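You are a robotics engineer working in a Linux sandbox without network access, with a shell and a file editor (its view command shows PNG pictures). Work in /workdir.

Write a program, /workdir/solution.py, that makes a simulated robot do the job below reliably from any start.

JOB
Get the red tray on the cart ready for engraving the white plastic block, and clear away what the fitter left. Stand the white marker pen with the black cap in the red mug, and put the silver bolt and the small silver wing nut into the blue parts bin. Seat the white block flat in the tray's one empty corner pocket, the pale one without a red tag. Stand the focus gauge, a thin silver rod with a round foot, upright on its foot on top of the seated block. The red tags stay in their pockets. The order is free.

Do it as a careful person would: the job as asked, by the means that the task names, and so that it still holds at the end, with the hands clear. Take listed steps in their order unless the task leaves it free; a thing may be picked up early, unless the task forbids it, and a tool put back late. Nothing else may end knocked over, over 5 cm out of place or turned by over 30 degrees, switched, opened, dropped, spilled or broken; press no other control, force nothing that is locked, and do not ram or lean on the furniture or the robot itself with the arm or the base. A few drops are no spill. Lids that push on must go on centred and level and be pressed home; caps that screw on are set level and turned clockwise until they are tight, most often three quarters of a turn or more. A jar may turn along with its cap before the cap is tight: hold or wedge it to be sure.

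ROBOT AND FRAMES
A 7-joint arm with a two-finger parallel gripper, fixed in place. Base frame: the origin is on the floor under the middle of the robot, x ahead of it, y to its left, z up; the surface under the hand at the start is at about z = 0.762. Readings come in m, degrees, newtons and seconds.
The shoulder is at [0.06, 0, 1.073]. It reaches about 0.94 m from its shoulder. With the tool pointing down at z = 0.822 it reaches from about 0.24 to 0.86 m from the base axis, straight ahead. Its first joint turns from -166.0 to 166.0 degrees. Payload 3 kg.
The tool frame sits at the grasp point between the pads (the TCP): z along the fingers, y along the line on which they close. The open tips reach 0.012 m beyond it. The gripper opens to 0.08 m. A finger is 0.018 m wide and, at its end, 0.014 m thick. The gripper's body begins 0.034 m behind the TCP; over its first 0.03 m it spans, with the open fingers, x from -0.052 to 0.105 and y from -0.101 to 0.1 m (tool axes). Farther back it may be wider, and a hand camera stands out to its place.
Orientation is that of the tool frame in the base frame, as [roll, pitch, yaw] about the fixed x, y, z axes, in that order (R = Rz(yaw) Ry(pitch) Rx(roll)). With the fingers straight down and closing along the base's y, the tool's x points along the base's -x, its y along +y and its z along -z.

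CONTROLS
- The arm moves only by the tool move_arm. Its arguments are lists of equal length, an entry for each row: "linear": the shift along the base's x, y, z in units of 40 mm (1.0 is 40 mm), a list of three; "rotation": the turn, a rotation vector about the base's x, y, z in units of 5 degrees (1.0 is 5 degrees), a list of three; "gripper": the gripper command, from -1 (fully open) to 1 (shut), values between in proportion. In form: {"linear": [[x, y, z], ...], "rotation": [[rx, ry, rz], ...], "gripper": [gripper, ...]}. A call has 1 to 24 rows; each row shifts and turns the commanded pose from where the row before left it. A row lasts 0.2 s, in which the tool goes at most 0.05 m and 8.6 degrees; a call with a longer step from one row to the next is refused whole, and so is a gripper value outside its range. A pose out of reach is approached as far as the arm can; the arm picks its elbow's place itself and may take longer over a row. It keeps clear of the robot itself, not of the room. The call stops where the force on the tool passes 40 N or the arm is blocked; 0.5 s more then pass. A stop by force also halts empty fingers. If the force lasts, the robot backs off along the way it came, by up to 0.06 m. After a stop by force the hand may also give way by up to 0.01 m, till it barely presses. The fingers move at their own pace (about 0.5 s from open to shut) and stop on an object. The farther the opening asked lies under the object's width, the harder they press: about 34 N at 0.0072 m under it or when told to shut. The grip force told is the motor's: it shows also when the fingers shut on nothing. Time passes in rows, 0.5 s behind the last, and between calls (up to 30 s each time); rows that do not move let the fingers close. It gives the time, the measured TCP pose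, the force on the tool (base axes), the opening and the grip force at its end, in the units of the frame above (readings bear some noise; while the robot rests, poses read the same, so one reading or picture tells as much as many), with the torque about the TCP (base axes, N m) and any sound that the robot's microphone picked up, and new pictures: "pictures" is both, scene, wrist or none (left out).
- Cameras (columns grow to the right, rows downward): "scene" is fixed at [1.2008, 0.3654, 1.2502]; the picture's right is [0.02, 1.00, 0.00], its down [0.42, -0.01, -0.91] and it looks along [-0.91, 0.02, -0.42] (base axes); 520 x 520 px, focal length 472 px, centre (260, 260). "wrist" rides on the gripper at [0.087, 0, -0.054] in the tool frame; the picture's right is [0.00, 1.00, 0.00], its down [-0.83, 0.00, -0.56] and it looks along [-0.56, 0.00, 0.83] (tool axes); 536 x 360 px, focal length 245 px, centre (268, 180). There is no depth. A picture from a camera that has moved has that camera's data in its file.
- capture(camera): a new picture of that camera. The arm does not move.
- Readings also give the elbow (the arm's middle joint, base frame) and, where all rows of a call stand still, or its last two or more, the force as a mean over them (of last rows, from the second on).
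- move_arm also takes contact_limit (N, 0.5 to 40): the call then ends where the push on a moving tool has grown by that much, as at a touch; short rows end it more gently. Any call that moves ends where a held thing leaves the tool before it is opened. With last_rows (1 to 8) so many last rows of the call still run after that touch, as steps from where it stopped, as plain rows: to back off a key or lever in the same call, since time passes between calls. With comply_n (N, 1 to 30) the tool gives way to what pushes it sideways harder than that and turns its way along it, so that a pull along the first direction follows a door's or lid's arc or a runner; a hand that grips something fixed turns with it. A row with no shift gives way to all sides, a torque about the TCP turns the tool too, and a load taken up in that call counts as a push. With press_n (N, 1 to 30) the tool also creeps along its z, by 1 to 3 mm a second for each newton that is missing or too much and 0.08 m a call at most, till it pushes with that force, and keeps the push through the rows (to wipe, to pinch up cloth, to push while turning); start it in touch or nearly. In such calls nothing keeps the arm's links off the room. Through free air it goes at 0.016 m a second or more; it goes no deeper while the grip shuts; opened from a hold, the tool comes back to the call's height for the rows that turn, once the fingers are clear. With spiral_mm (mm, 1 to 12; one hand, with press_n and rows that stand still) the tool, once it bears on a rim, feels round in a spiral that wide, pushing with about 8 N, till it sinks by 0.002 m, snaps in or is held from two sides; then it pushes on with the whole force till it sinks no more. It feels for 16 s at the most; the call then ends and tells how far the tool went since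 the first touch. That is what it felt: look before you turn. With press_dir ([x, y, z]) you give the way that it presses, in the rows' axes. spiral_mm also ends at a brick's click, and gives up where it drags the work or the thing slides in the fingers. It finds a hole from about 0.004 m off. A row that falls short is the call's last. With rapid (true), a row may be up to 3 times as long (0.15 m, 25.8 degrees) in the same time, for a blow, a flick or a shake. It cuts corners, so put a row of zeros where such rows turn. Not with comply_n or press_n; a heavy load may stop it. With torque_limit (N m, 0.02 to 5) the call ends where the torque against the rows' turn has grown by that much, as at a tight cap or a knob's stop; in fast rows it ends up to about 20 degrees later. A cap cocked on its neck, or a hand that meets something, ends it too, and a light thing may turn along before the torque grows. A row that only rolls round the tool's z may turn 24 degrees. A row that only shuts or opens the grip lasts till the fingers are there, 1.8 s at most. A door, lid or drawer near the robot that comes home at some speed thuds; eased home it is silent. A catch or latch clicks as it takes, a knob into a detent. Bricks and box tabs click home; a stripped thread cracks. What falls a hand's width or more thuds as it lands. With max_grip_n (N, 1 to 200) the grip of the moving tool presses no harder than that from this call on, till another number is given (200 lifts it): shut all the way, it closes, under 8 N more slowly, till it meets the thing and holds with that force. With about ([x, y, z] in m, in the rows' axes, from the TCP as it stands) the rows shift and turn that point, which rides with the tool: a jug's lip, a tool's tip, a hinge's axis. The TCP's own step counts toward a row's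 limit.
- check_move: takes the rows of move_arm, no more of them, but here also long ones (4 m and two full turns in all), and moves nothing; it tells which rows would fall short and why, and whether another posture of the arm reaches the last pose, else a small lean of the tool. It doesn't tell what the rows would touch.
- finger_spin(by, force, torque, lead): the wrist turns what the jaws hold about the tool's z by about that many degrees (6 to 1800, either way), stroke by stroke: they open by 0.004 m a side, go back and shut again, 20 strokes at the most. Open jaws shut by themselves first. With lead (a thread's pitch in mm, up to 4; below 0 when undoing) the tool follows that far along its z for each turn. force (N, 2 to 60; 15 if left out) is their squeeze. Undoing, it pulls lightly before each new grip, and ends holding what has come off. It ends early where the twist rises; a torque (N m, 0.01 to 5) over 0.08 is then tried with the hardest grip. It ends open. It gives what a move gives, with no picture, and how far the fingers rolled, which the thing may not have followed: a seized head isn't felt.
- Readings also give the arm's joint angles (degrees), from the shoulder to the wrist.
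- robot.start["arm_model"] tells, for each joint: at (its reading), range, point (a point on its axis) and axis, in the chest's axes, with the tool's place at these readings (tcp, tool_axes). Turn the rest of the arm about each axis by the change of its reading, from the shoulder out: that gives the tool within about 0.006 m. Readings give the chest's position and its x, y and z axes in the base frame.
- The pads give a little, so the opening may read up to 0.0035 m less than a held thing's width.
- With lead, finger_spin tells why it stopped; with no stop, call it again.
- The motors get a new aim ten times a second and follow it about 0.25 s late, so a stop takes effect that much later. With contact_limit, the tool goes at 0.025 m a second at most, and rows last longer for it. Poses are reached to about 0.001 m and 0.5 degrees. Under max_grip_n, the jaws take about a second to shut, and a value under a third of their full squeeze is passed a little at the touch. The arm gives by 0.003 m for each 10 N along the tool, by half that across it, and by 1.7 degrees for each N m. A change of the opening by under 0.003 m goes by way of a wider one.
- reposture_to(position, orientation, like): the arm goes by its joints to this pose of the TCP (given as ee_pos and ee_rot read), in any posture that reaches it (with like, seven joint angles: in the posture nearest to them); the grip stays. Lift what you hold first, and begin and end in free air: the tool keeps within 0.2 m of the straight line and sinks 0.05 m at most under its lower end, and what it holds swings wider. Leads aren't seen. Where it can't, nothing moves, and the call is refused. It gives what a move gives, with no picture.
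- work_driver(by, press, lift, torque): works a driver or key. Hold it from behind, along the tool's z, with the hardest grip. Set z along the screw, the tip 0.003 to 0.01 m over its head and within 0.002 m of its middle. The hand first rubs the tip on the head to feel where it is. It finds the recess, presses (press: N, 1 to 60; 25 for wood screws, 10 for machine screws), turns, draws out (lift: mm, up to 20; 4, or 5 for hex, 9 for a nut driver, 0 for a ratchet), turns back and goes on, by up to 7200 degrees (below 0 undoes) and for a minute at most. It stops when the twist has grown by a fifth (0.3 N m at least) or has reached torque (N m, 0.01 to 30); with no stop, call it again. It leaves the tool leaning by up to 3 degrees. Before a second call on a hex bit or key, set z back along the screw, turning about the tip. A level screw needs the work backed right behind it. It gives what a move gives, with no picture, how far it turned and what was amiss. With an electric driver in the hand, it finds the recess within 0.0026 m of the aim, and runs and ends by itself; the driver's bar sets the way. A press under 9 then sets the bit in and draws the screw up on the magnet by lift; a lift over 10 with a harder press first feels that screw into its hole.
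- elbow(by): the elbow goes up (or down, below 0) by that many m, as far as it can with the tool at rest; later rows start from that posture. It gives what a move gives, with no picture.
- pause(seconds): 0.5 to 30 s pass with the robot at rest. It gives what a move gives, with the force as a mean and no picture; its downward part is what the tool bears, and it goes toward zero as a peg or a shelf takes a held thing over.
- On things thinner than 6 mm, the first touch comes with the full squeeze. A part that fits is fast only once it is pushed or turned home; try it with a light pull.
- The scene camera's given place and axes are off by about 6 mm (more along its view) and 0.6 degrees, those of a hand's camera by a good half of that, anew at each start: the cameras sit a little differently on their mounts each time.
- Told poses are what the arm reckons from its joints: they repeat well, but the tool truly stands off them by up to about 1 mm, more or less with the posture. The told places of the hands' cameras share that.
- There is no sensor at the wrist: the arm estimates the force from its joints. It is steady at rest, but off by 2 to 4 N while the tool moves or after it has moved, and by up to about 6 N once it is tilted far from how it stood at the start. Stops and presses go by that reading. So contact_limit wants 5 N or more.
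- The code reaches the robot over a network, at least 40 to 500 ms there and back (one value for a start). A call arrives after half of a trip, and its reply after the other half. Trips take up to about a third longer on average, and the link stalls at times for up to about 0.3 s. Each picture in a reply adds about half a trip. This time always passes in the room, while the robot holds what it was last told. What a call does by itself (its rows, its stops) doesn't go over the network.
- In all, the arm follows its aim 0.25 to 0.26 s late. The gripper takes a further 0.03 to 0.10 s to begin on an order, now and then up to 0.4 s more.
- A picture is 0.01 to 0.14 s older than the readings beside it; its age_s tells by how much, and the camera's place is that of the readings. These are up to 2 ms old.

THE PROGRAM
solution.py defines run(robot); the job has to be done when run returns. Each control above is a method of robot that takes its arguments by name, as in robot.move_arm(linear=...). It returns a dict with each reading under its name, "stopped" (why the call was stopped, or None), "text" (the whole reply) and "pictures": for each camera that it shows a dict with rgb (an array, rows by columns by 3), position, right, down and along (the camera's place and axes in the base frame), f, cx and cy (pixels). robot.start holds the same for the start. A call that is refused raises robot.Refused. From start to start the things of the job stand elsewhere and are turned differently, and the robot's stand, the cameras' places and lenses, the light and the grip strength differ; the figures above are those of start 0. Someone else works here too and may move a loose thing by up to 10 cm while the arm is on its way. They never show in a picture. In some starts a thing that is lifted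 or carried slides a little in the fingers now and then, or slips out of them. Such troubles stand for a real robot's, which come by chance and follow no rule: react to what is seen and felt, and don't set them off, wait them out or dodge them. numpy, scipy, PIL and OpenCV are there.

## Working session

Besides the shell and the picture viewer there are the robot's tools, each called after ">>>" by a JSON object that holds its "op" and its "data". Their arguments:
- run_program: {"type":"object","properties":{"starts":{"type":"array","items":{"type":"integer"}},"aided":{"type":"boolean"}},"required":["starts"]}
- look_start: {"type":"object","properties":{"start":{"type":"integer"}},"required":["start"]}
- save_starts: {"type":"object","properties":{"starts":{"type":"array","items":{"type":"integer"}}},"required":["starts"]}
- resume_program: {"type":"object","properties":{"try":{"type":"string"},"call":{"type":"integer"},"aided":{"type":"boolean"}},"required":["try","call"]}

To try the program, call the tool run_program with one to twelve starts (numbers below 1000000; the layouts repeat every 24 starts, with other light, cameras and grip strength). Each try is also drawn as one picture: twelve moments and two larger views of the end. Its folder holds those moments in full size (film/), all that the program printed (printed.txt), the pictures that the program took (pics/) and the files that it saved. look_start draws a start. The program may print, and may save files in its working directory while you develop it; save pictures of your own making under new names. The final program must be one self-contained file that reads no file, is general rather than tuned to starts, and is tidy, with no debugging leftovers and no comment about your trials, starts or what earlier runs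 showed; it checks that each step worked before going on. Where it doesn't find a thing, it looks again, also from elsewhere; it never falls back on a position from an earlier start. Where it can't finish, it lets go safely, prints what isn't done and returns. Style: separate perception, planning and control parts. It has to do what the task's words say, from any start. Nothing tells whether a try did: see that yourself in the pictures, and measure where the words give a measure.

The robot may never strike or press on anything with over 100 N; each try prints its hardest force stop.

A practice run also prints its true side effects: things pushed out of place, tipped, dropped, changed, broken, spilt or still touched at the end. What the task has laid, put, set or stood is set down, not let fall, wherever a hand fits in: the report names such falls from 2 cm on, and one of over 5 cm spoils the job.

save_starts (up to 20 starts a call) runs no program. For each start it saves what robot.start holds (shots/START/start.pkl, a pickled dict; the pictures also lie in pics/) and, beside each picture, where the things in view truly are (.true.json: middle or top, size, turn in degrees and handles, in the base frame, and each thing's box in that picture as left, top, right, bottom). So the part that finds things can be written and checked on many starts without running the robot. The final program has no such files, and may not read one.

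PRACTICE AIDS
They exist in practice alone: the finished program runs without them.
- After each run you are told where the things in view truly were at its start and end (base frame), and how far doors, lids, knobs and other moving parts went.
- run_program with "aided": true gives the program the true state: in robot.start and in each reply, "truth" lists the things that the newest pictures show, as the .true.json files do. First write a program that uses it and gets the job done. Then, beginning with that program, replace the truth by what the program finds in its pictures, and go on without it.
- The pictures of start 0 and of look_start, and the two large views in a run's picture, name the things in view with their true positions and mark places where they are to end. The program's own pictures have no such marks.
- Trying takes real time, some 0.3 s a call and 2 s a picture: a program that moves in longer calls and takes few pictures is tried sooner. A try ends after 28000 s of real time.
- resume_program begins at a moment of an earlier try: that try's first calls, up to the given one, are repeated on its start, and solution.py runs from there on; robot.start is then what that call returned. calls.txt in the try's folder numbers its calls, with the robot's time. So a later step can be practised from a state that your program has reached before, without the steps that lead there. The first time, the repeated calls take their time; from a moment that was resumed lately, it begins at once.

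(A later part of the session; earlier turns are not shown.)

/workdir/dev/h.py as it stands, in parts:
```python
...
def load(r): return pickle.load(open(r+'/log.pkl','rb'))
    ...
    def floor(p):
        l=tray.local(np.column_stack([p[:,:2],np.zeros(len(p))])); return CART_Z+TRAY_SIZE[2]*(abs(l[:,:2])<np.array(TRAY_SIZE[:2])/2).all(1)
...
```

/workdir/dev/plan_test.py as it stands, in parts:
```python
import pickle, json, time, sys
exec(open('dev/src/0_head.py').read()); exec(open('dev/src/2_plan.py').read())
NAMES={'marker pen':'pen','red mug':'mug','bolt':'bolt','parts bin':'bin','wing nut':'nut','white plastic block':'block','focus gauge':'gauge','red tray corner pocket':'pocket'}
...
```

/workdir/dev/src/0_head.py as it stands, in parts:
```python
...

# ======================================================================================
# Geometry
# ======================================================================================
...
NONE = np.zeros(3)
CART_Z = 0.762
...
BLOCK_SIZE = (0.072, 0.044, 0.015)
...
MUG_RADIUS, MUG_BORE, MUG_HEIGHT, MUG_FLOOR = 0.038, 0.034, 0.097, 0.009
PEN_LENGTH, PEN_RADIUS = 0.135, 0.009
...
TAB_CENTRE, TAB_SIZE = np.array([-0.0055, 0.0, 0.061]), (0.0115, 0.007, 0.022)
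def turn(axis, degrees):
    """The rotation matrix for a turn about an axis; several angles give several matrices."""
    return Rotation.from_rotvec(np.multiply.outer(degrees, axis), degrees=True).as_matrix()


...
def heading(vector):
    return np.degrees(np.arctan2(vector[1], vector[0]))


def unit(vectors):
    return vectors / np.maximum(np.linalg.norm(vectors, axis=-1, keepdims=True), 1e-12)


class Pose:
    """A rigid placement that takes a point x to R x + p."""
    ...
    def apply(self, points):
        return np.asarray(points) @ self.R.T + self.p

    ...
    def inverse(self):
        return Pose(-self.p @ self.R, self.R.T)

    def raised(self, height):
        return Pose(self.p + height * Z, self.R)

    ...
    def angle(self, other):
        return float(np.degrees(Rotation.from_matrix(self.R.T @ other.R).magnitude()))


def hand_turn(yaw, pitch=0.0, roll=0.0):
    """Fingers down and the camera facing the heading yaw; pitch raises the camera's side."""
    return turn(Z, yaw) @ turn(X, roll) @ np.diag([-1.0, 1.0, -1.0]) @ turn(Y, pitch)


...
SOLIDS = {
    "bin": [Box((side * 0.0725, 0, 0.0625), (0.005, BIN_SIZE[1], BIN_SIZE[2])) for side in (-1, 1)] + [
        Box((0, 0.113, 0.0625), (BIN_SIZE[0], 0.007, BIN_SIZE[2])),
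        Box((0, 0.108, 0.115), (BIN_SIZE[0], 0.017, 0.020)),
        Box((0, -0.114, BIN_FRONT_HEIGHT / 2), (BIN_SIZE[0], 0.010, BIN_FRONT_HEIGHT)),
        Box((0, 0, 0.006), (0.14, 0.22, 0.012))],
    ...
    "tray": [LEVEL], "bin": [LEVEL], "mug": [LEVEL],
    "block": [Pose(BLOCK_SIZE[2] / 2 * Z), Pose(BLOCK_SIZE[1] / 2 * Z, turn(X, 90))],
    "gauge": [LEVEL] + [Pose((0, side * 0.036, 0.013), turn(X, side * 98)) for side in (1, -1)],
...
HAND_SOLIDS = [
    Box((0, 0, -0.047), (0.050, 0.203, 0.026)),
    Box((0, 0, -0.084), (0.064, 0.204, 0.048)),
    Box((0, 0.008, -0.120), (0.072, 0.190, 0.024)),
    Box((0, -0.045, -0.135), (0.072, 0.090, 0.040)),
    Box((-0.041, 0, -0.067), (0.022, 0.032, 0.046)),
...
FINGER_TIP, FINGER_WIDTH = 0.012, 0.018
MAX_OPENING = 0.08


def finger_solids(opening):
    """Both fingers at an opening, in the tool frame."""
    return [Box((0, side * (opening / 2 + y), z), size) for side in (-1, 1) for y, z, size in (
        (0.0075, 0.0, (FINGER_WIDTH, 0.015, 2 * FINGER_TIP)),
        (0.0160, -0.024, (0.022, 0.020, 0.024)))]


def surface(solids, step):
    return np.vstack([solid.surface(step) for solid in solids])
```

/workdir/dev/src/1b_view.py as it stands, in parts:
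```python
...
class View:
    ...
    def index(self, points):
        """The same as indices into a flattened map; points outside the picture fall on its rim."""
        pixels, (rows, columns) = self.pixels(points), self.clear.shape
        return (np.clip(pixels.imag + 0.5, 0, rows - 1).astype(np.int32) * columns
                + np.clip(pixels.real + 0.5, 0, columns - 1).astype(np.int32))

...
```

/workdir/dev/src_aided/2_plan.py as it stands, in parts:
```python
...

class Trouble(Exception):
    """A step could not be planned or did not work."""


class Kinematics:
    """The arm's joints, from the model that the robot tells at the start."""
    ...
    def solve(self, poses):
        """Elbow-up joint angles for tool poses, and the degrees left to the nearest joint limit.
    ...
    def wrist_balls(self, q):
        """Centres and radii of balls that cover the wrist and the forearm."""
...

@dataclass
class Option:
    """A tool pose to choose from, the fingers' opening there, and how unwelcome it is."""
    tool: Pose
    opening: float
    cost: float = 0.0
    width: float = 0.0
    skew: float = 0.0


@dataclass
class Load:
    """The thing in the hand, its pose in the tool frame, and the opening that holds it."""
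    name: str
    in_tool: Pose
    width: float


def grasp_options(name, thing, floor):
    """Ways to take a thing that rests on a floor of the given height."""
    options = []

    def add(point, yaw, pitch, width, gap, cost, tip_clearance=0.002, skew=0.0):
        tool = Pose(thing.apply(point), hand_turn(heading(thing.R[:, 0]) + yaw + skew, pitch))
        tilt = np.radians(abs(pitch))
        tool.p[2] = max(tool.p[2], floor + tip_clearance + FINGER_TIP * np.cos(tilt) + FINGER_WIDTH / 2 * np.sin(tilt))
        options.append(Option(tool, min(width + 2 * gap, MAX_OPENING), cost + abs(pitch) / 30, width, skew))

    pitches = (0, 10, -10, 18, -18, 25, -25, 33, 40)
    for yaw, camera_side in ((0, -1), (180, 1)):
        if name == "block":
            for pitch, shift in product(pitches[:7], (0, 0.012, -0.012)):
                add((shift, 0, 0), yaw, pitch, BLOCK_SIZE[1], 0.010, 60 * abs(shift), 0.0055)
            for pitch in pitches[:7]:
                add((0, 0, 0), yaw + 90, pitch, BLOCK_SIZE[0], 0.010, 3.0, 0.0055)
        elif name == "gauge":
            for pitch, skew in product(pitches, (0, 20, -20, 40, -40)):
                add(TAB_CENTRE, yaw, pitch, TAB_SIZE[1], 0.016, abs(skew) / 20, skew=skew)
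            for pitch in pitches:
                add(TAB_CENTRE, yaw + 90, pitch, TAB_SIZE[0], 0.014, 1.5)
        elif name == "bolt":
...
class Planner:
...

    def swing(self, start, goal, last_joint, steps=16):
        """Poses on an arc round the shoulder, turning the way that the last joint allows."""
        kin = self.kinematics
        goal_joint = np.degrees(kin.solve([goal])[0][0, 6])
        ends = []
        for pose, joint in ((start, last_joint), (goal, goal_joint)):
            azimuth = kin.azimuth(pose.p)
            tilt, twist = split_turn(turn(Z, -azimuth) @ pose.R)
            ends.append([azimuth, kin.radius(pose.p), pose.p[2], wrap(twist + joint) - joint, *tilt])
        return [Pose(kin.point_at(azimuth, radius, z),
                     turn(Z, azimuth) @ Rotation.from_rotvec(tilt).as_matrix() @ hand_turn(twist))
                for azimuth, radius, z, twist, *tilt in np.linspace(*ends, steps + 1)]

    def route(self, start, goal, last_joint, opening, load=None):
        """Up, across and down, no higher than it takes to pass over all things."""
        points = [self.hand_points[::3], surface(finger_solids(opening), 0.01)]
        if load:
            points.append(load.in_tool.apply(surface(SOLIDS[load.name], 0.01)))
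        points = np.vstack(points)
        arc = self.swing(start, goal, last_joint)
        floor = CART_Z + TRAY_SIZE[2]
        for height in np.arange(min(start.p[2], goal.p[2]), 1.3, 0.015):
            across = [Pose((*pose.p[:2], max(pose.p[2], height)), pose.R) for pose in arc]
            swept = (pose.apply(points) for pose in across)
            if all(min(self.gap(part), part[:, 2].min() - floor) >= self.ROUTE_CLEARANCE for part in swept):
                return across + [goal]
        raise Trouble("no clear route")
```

View /workdir/dev/a.png

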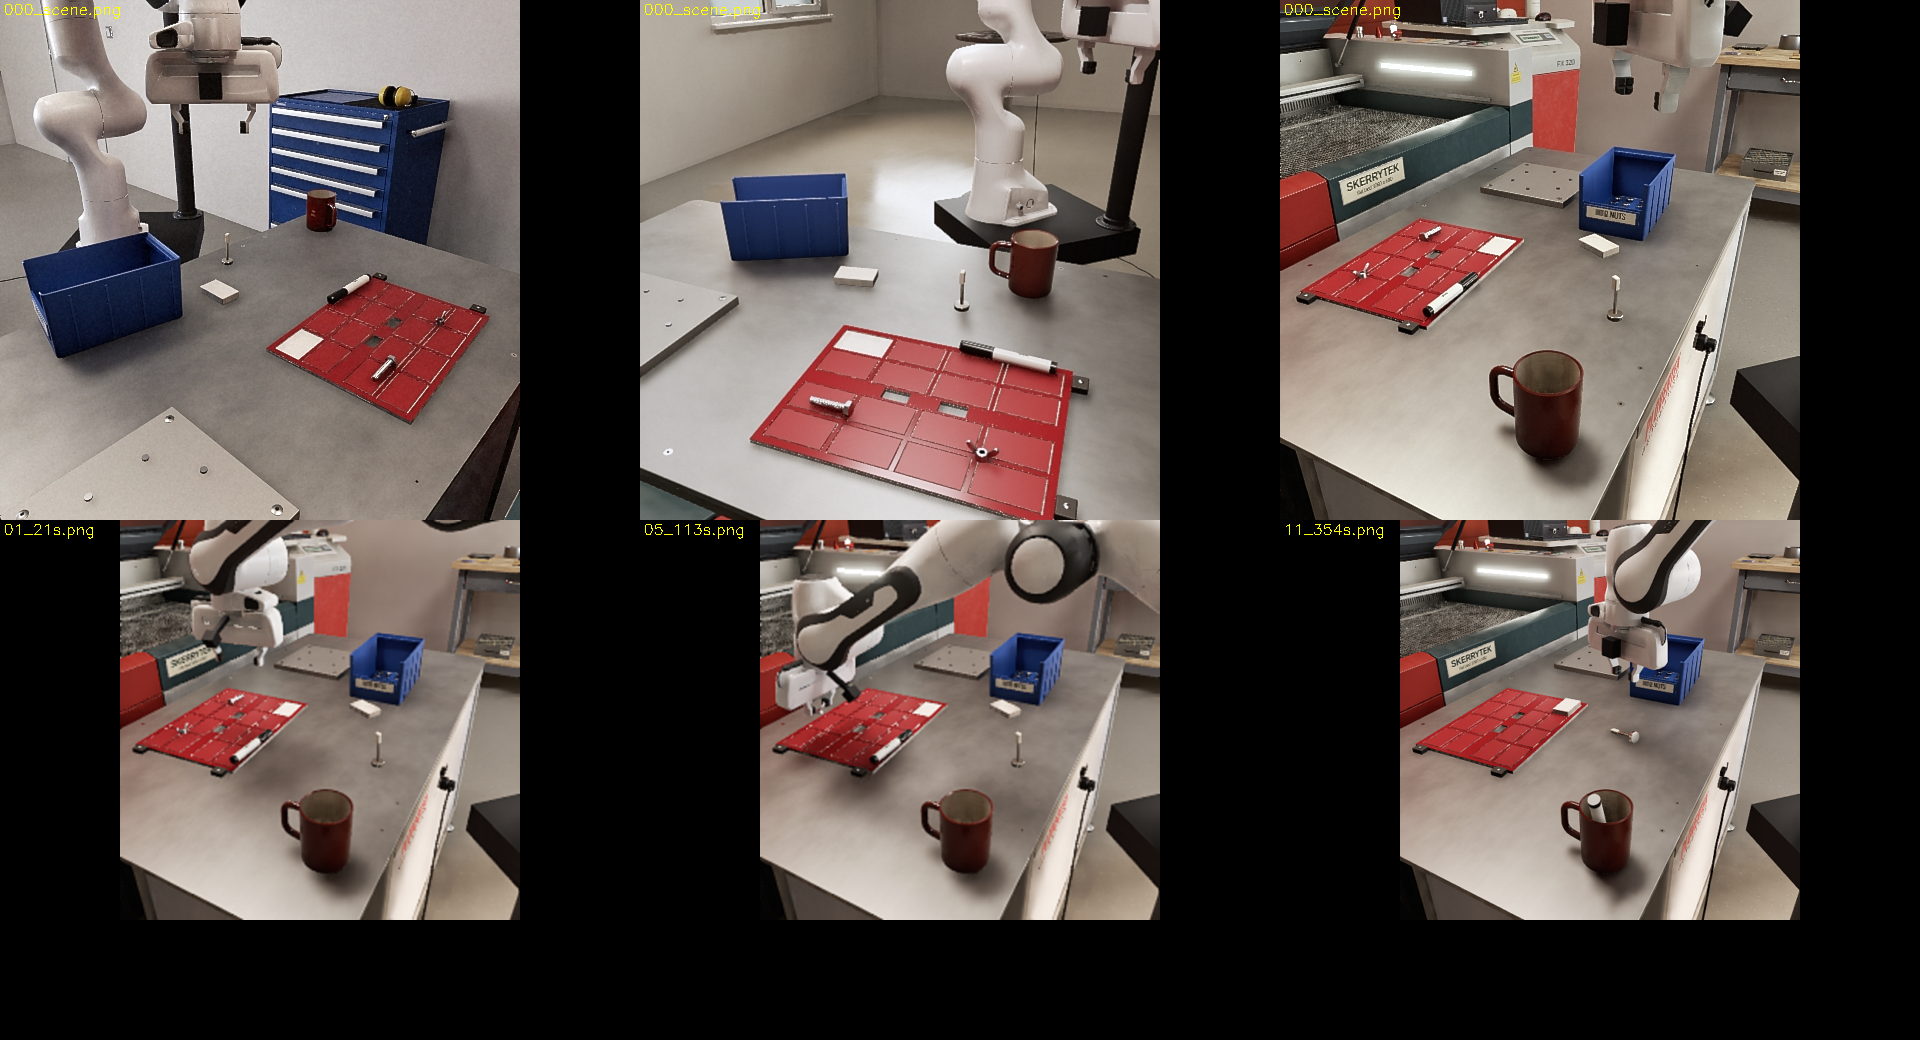

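```bash
cd /workdir/dev; python - <<'E'
s=open('src/2_plan.py').read()
head=s[:s.index('@dataclass\nclass Option')]
tail=s[s.index('    def swing(self'):]
mid='''@dataclass
class Option:
    """A tool pose to choose from, the fingers' opening there, how unwelcome it is, and the load it has."""
    tool: Pose
    opening: float
    cost: float = 0.0
    load: "Load" = None


@dataclass
class Load:
    """The thing in the hand, its pose in the tool frame, and the opening that holds it."""
    name: str
    in_tool: Pose
    width: float


@dataclass
class Hold:
    """In a thing's frame: where the pads take it, what they close along, and what is to point up."""
    point: np.ndarray
    axis: np.ndarray
    width: float
    cost: float = 0.0
    up: np.ndarray = None
    tip_clearance: float = 0.0015


PEN_LEAN = 18.0
HOLDS = {
    "block": [Hold(shift * X, Y, BLOCK_SIZE[1], 60 * abs(shift), Z, 0.0055) for shift in (0, 0.012, -0.012)] + [
        Hold(NONE, X, BLOCK_SIZE[0], 3.0, Z, 0.0055)],
    "gauge": [Hold(TAB_CENTRE, Y, TAB_SIZE[1], 0.0, Z), Hold(TAB_CENTRE, X, TAB_SIZE[0], 1.0, Z)],
    "pen": [Hold(end * along * X, Y, 2 * PEN_RADIUS, cost, turn(Y, -end * PEN_LEAN) @ (end * X))
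            for end in (1, -1) for along, cost in ((0.047, 0.0), (0.054, 0.5))],
    "bolt": [Hold(along * X, axis, 0.009, cost) for axis in (Y, Z)
             for along, cost in ((-0.008, 0.0), (0.004, 0.7), (0.016, 1.5))] + [Hold(NONE, X, 0.057, 2.0)],
    "nut": [Hold(0.016 * Z, X, 0.037), Hold(0.005 * Z, Y, 0.013, 2.0), Hold(0.009 * Z, Z, 0.012, 3.0)],
}
PITCHES = (0, 10, -10, 18, -18, 25, -25, 33, -33, 40, 47)
FINGER_GAPS = ((0.011, 0.0), (0.005, 1.5))


def tilt_cost(fingers, down=-Z):
    return (np.degrees(np.arccos(np.clip(fingers @ down, -1, 1))) / 35) ** 2


def grasp_options(name, thing, floor):
    """Ways to take a thing as it rests. Fingers that come askew turn a narrow thing as they close."""
    base = thing.apply(surface(SOLIDS[name], 0.01))[:, 2].min()
    options = []
    for hold in HOLDS[name]:
        point, axis = thing.apply(hold.point), thing.R @ hold.axis
        if abs(axis[2]) > 0.45:
            continue
        skews = (0, 20, -20, 40, -40) if hold.width < 0.02 else (0,)
        for side, pitch, skew, (gap, narrow) in product((90, -90), PITCHES, skews, FINGER_GAPS):
            square = hand_turn(heading(axis) + side, pitch)
            R = turn(Z, skew) @ square
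            opening = min(hold.width + 2 * gap + FINGER_WIDTH * np.tan(np.radians(abs(skew))), MAX_OPENING)
            tips = finger_tips(opening) @ R.T
            lowest = max(base, floor(point + tips).max()) + hold.tip_clearance - tips[:, 2].min()
            place = np.append(point[:2], max(point[2], lowest))
            cost = hold.cost + narrow + tilt_cost(R[:, 2]) + abs(skew) / 15
            if hold.up is not None:
                cost += tilt_cost(square[:, 2], -thing.R @ hold.up)
            options.append(Option(Pose(place, R), opening, cost,
                                  Load(name, Pose(place, square).inverse() @ thing, hold.width)))
    return options


def bin_options(load, bin_pose):
    """Low releases over the bin's front half, the bolt ahead of the nut.

    The bin is narrower than the hand with its camera. So the hand is pitched until a side wall
    passes under the camera's stalk, and rolled until the palm clears the low front wall.
    """
    wanted = -0.048 if load.name == "bolt" else -0.028
    opening = min(load.width + 0.012, MAX_OPENING)
    return [Option(bin_pose @ Pose((-side * 0.037, along, height), hand_turn(90 - side * 90, pitch, -side * 8)),
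                   opening, 250 * (height - 0.039) + 30 * abs(along - wanted) + abs(pitch - 20) / 20, load)
            for side, pitch, along, height in product(
                (1, -1), (20, 10), (-0.048, -0.038, -0.028), (0.039, 0.042, 0.046, 0.054, 0.064))]


def mug_options(load, mug):
    """The pen's long end down on the mug's floor, its top leaning away from the hand."""
    grip = load.in_tool.inverse()
    end = -np.sign(grip.p[0])
    tip = Pose(end * PEN_LENGTH / 2 * X, turn(Z, 90 - end * 90))
    options = []
    for lean, azimuth in product((PEN_LEAN, PEN_LEAN / 2), range(0, 360, 15)):
        offset = (MUG_HEIGHT - MUG_FLOOR) / 2 * np.tan(np.radians(lean))
        place = Pose(mug.p, turn(Z, azimuth)) @ Pose(
            (offset, 0, MUG_FLOOR + PEN_RADIUS * np.sin(np.radians(lean))), turn(Y, 90 - lean))
        options.append(Option(place @ tip.inverse() @ grip, load.width + 0.016, 2 - 2 * lean / PEN_LEAN, load))
    return options


def resting_options(load, poses, gap):
    """The held thing at any of the poses."""
    return [Option(pose @ load.in_tool.inverse(), min(load.width + 2 * gap, MAX_OPENING), 0.0, load) for pose in poses]


def home_options(load, scene):
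    """Ways to set the held thing down where the job wants it."""
    home = scene.pose_of(HOMES[load.name])
    if load.name == "pen":
        return mug_options(load, home)
    if load.name == "block":
        return resting_options(load, [scene.pocket @ Pose(BLOCK_SIZE[2] / 2 * Z, turn(Z, yaw)) for yaw in (0, 180)], 0.006)
    if load.name == "gauge":
        return resting_options(load, [Pose(home.p + BLOCK_SIZE[2] / 2 * Z, turn(Z, yaw)) for yaw in range(0, 360, 20)], 0.012)
    return bin_options(load, home)


class Planner:
    """Chooses tool poses and routes that are in reach and clear of the things on the cart."""

    MIN_CLEARANCE, GOOD_CLEARANCE, ROUTE_CLEARANCE = 0.004, 0.020, 0.025
    MIN_SLACK, GOOD_SLACK = 4.0, 20.0

    def __init__(self, kinematics, scene):
        self.kinematics, self.scene = kinematics, scene
        self.hand_points = surface(HAND_SOLIDS, 0.007)

    def clearance(self, option, q):
        """The least gap of hand, wrist and load on the straight way down to an option."""
        name, gap = option.load.name, self.scene.gap
        hand = option.tool.apply(self.hand_points)
        fingers = option.tool.apply(surface(finger_solids(option.opening), 0.007))
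        balls, radii = self.kinematics.wrist_balls(q)
        held = (option.tool @ option.load.in_tool).apply(surface(SOLIDS[name], 0.007))
        gaps = [(hand[:, 2] - self.scene.floor(hand)).min(), (balls[:, 2] - radii).min() - CART_Z]
        for height in (0.0, 0.015, 0.035, 0.06, 0.09, 0.12):
            if min(gaps) < self.MIN_CLEARANCE:
                break
            up = height * Z
            gaps += [gap(hand + up), gap(fingers + up, (name,)), gap(balls + up, radii=radii)]
            if name not in self.scene.things:
                gaps.append(gap(held + up, ("block",)))
        return min(gaps)

    def slack_costs(self, poses):
        """Joint angles for tool poses, and a cost that rises near the joints' limits."""
        q, slack = self.kinematics.solve(poses)
        return q, np.where(slack < self.MIN_SLACK, np.inf, 2 * np.maximum(1 - slack / self.GOOD_SLACK, 0))

    def ranked(self, options, now, hover):
        """Yields the options that can be reached from a hover above them, the best first."""
        q, tight = self.slack_costs([option.tool.raised(h) for h in (0, hover) for option in options])
        costs = tight.reshape(2, -1).max(0) + [option.cost + now.angle(option.tool) / 200 for option in options]
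        checked = []
        for i in np.argsort(costs)[:np.isfinite(costs).sum()]:
            while checked and checked[0][0] <= costs[i]:
                yield options[checked.pop(0)[1]]
            clearance = self.clearance(options[i], q[i])
            if clearance >= self.MIN_CLEARANCE:
                checked = sorted(checked + [(costs[i] + 2 * max(0, 1 - clearance / self.GOOD_CLEARANCE), i)])
        yield from (options[i] for _, i in checked)

    def viewpoints(self, target, height, now, name):
        """Yields tool poses at a height over the cart whose camera sees a thing's place from ever other sides."""
        inward = unit((self.kinematics.shoulder - target) * (1, 1, 0))
        tools, sights, costs = [], [], []
        for yaw, pitch, short in product(range(0, 360, 30), (-4, 8, 20, 32), (0, 0.05, 0.1, 0.17)):
            camera = Pose((CART_Z + height) * Z, hand_turn(yaw, pitch)) @ CAMERA_IN_TOOL
            aim = camera.p + camera.R[:, 2] * (target[2] - camera.p[2]) / camera.R[2, 2]
            camera.p += target + short * inward - aim
            tools.append(camera @ CAMERA_IN_TOOL.inverse())
            sights.append(unit(camera.p - target))
            costs.append(abs(pitch - 8) / 30 + 10 * short + 6 * self.scene.hides(target, camera.p, name))
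        costs = costs + self.slack_costs(tools)[1]
        while np.isfinite(costs).any():
            best = np.argmin(costs + [now.angle(tool) / 150 for tool in tools])
            now = tools[best]
            costs += 4 * np.maximum(1 - np.linalg.norm(sights - sights[best], axis=1) / 0.6, 0)
            costs[best] = np.inf
            yield now

'''
tail=tail.replace('self.gap(part)','self.scene.gap(part)')
open('src/2_plan.py','w').write(head.replace('''class Trouble(Exception):
    """A step could not be planned or did not work."""


''','')+mid+tail)

s=open('src/0_head.py').read()
s=s.replace('''    "block": [Pose(BLOCK_SIZE[2] / 2 * Z), Pose(BLOCK_SIZE[1] / 2 * Z, turn(X, 90))],''','''    "block": [Pose(BLOCK_SIZE[2] / 2 * Z)],''')
s=s.replace('''MAX_OPENING = 0.08
''','''MAX_OPENING = 0.08
CAMERA_IN_TOOL = Pose((0.087, 0, -0.054), turn(Y, -34.3) @ turn(Z, 90))
''')
s=s.replace('''def surface(solids''','''def finger_tips(opening):
    """The corners of both fingers' ends, in the tool frame."""
    return np.array([(x * FINGER_WIDTH / 2, side * y, FINGER_TIP)
                     for x, side, y in product((-1, 1), (-1, 1), (0.004, opening / 2 + 0.015))])


def surface(solids''')
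s=s.replace('''# ======================================================================================
# Geometry''','''HOMES = dict(bolt="bin", nut="bin", pen="mug", block="tray", gauge="block")


class Trouble(Exception):
    """A step could not be planned or did not work."""


# ======================================================================================
# Geometry''')
open('src/0_head.py','w').write(s)
E
python -c "
from h import *
print(CAMERA_IN_TOOL.R.round(3), turn(Y,-18)@X, turn(Y,18)@-X)"
cat plan_test.py
```

```text
[[ 0.    -0.826 -0.564]
 [ 1.     0.     0.   ]
 [ 0.    -0.564  0.826]] [0.95105652 0.         0.30901699] [-0.95105652  0.          0.30901699]
import pickle, json, time, sys
exec(open('dev/src/0_head.py').read()); exec(open('dev/src/2_plan.py').read())
NAMES={'marker pen':'pen','red mug':'mug','bolt':'bolt','parts bin':'bin','wing nut':'nut','white plastic block':'block','focus gauge':'gauge','red tray corner pocket':'pocket'}
def truth_things(lst):
    T={}
    for x in lst:
        n=NAMES.get(x['name'])
        if n is None: continue
        if n=='pocket': T[n]=Pose(x['top'],turn(Z,x['yaw'])); continue
        P=Pose((*x['centre'][:2],x['foot_top_z'][0]),turn(Z,x['yaw']))
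        if n=='mug': P=P@Pose((-0.0195,0,0))
        T[n]=P
    return T
if __name__=='__main__':
  for s in range(24):
    d=pickle.load(open(f'shots/{s}/start.pkl','rb'))
    T=truth_things(sum((json.load(open(f'shots/{s}/pics/000_{c}.true.json'))['things'] for c in('scene','wrist')),[]))
    K=Kinematics(d); P=Planner(K,T); now=Pose(d['ee_pos'],hand_turn(0)); t0=time.time(); line=f'{s:2d}'
    for n in('pen','bolt','nut','block','gauge'):
        ok=False
        for g in P.ranked(grasp_options(n,T[n],T[n].p[2]),n,T[n].p[2],now,0.08):
            load=Load(n,g.tool.inverse()@T[n],g.width)
            opts={'pen':lambda:mug_options(load,T['mug']),'block':lambda:resting_options(load,T['pocket'],(0,180),0.006),'gauge':lambda:resting_options(load,T['pocket'].raised(.015),range(0,360,30),0.012)}.get(n,lambda:bin_options(load,T['bin']))()
            keep=T.pop(n)
            p=next(P.ranked(opts,n,0.769,g.tool,0.15),None)
            if p: ok=True; break
            T[n]=keep
        if ok:
            line+=f' | {n} w{g.width*1000:.0f} t{np.degrees(np.linalg.norm(split_turn(g.tool.R)[0])):.0f} q7 {np.degrees(K.solve([g.tool])[0][0,6]):4.0f}> t{np.degrees(np.linalg.norm(split_turn(p.tool.R)[0])):.0f} z{p.tool.p[2]:.3f}'
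            if n in('block',): T[n]=p.tool@load.in_tool
        else: line+=f' | {n} NONE'
    print(line,f'{time.time()-t0:.1f}s')
```

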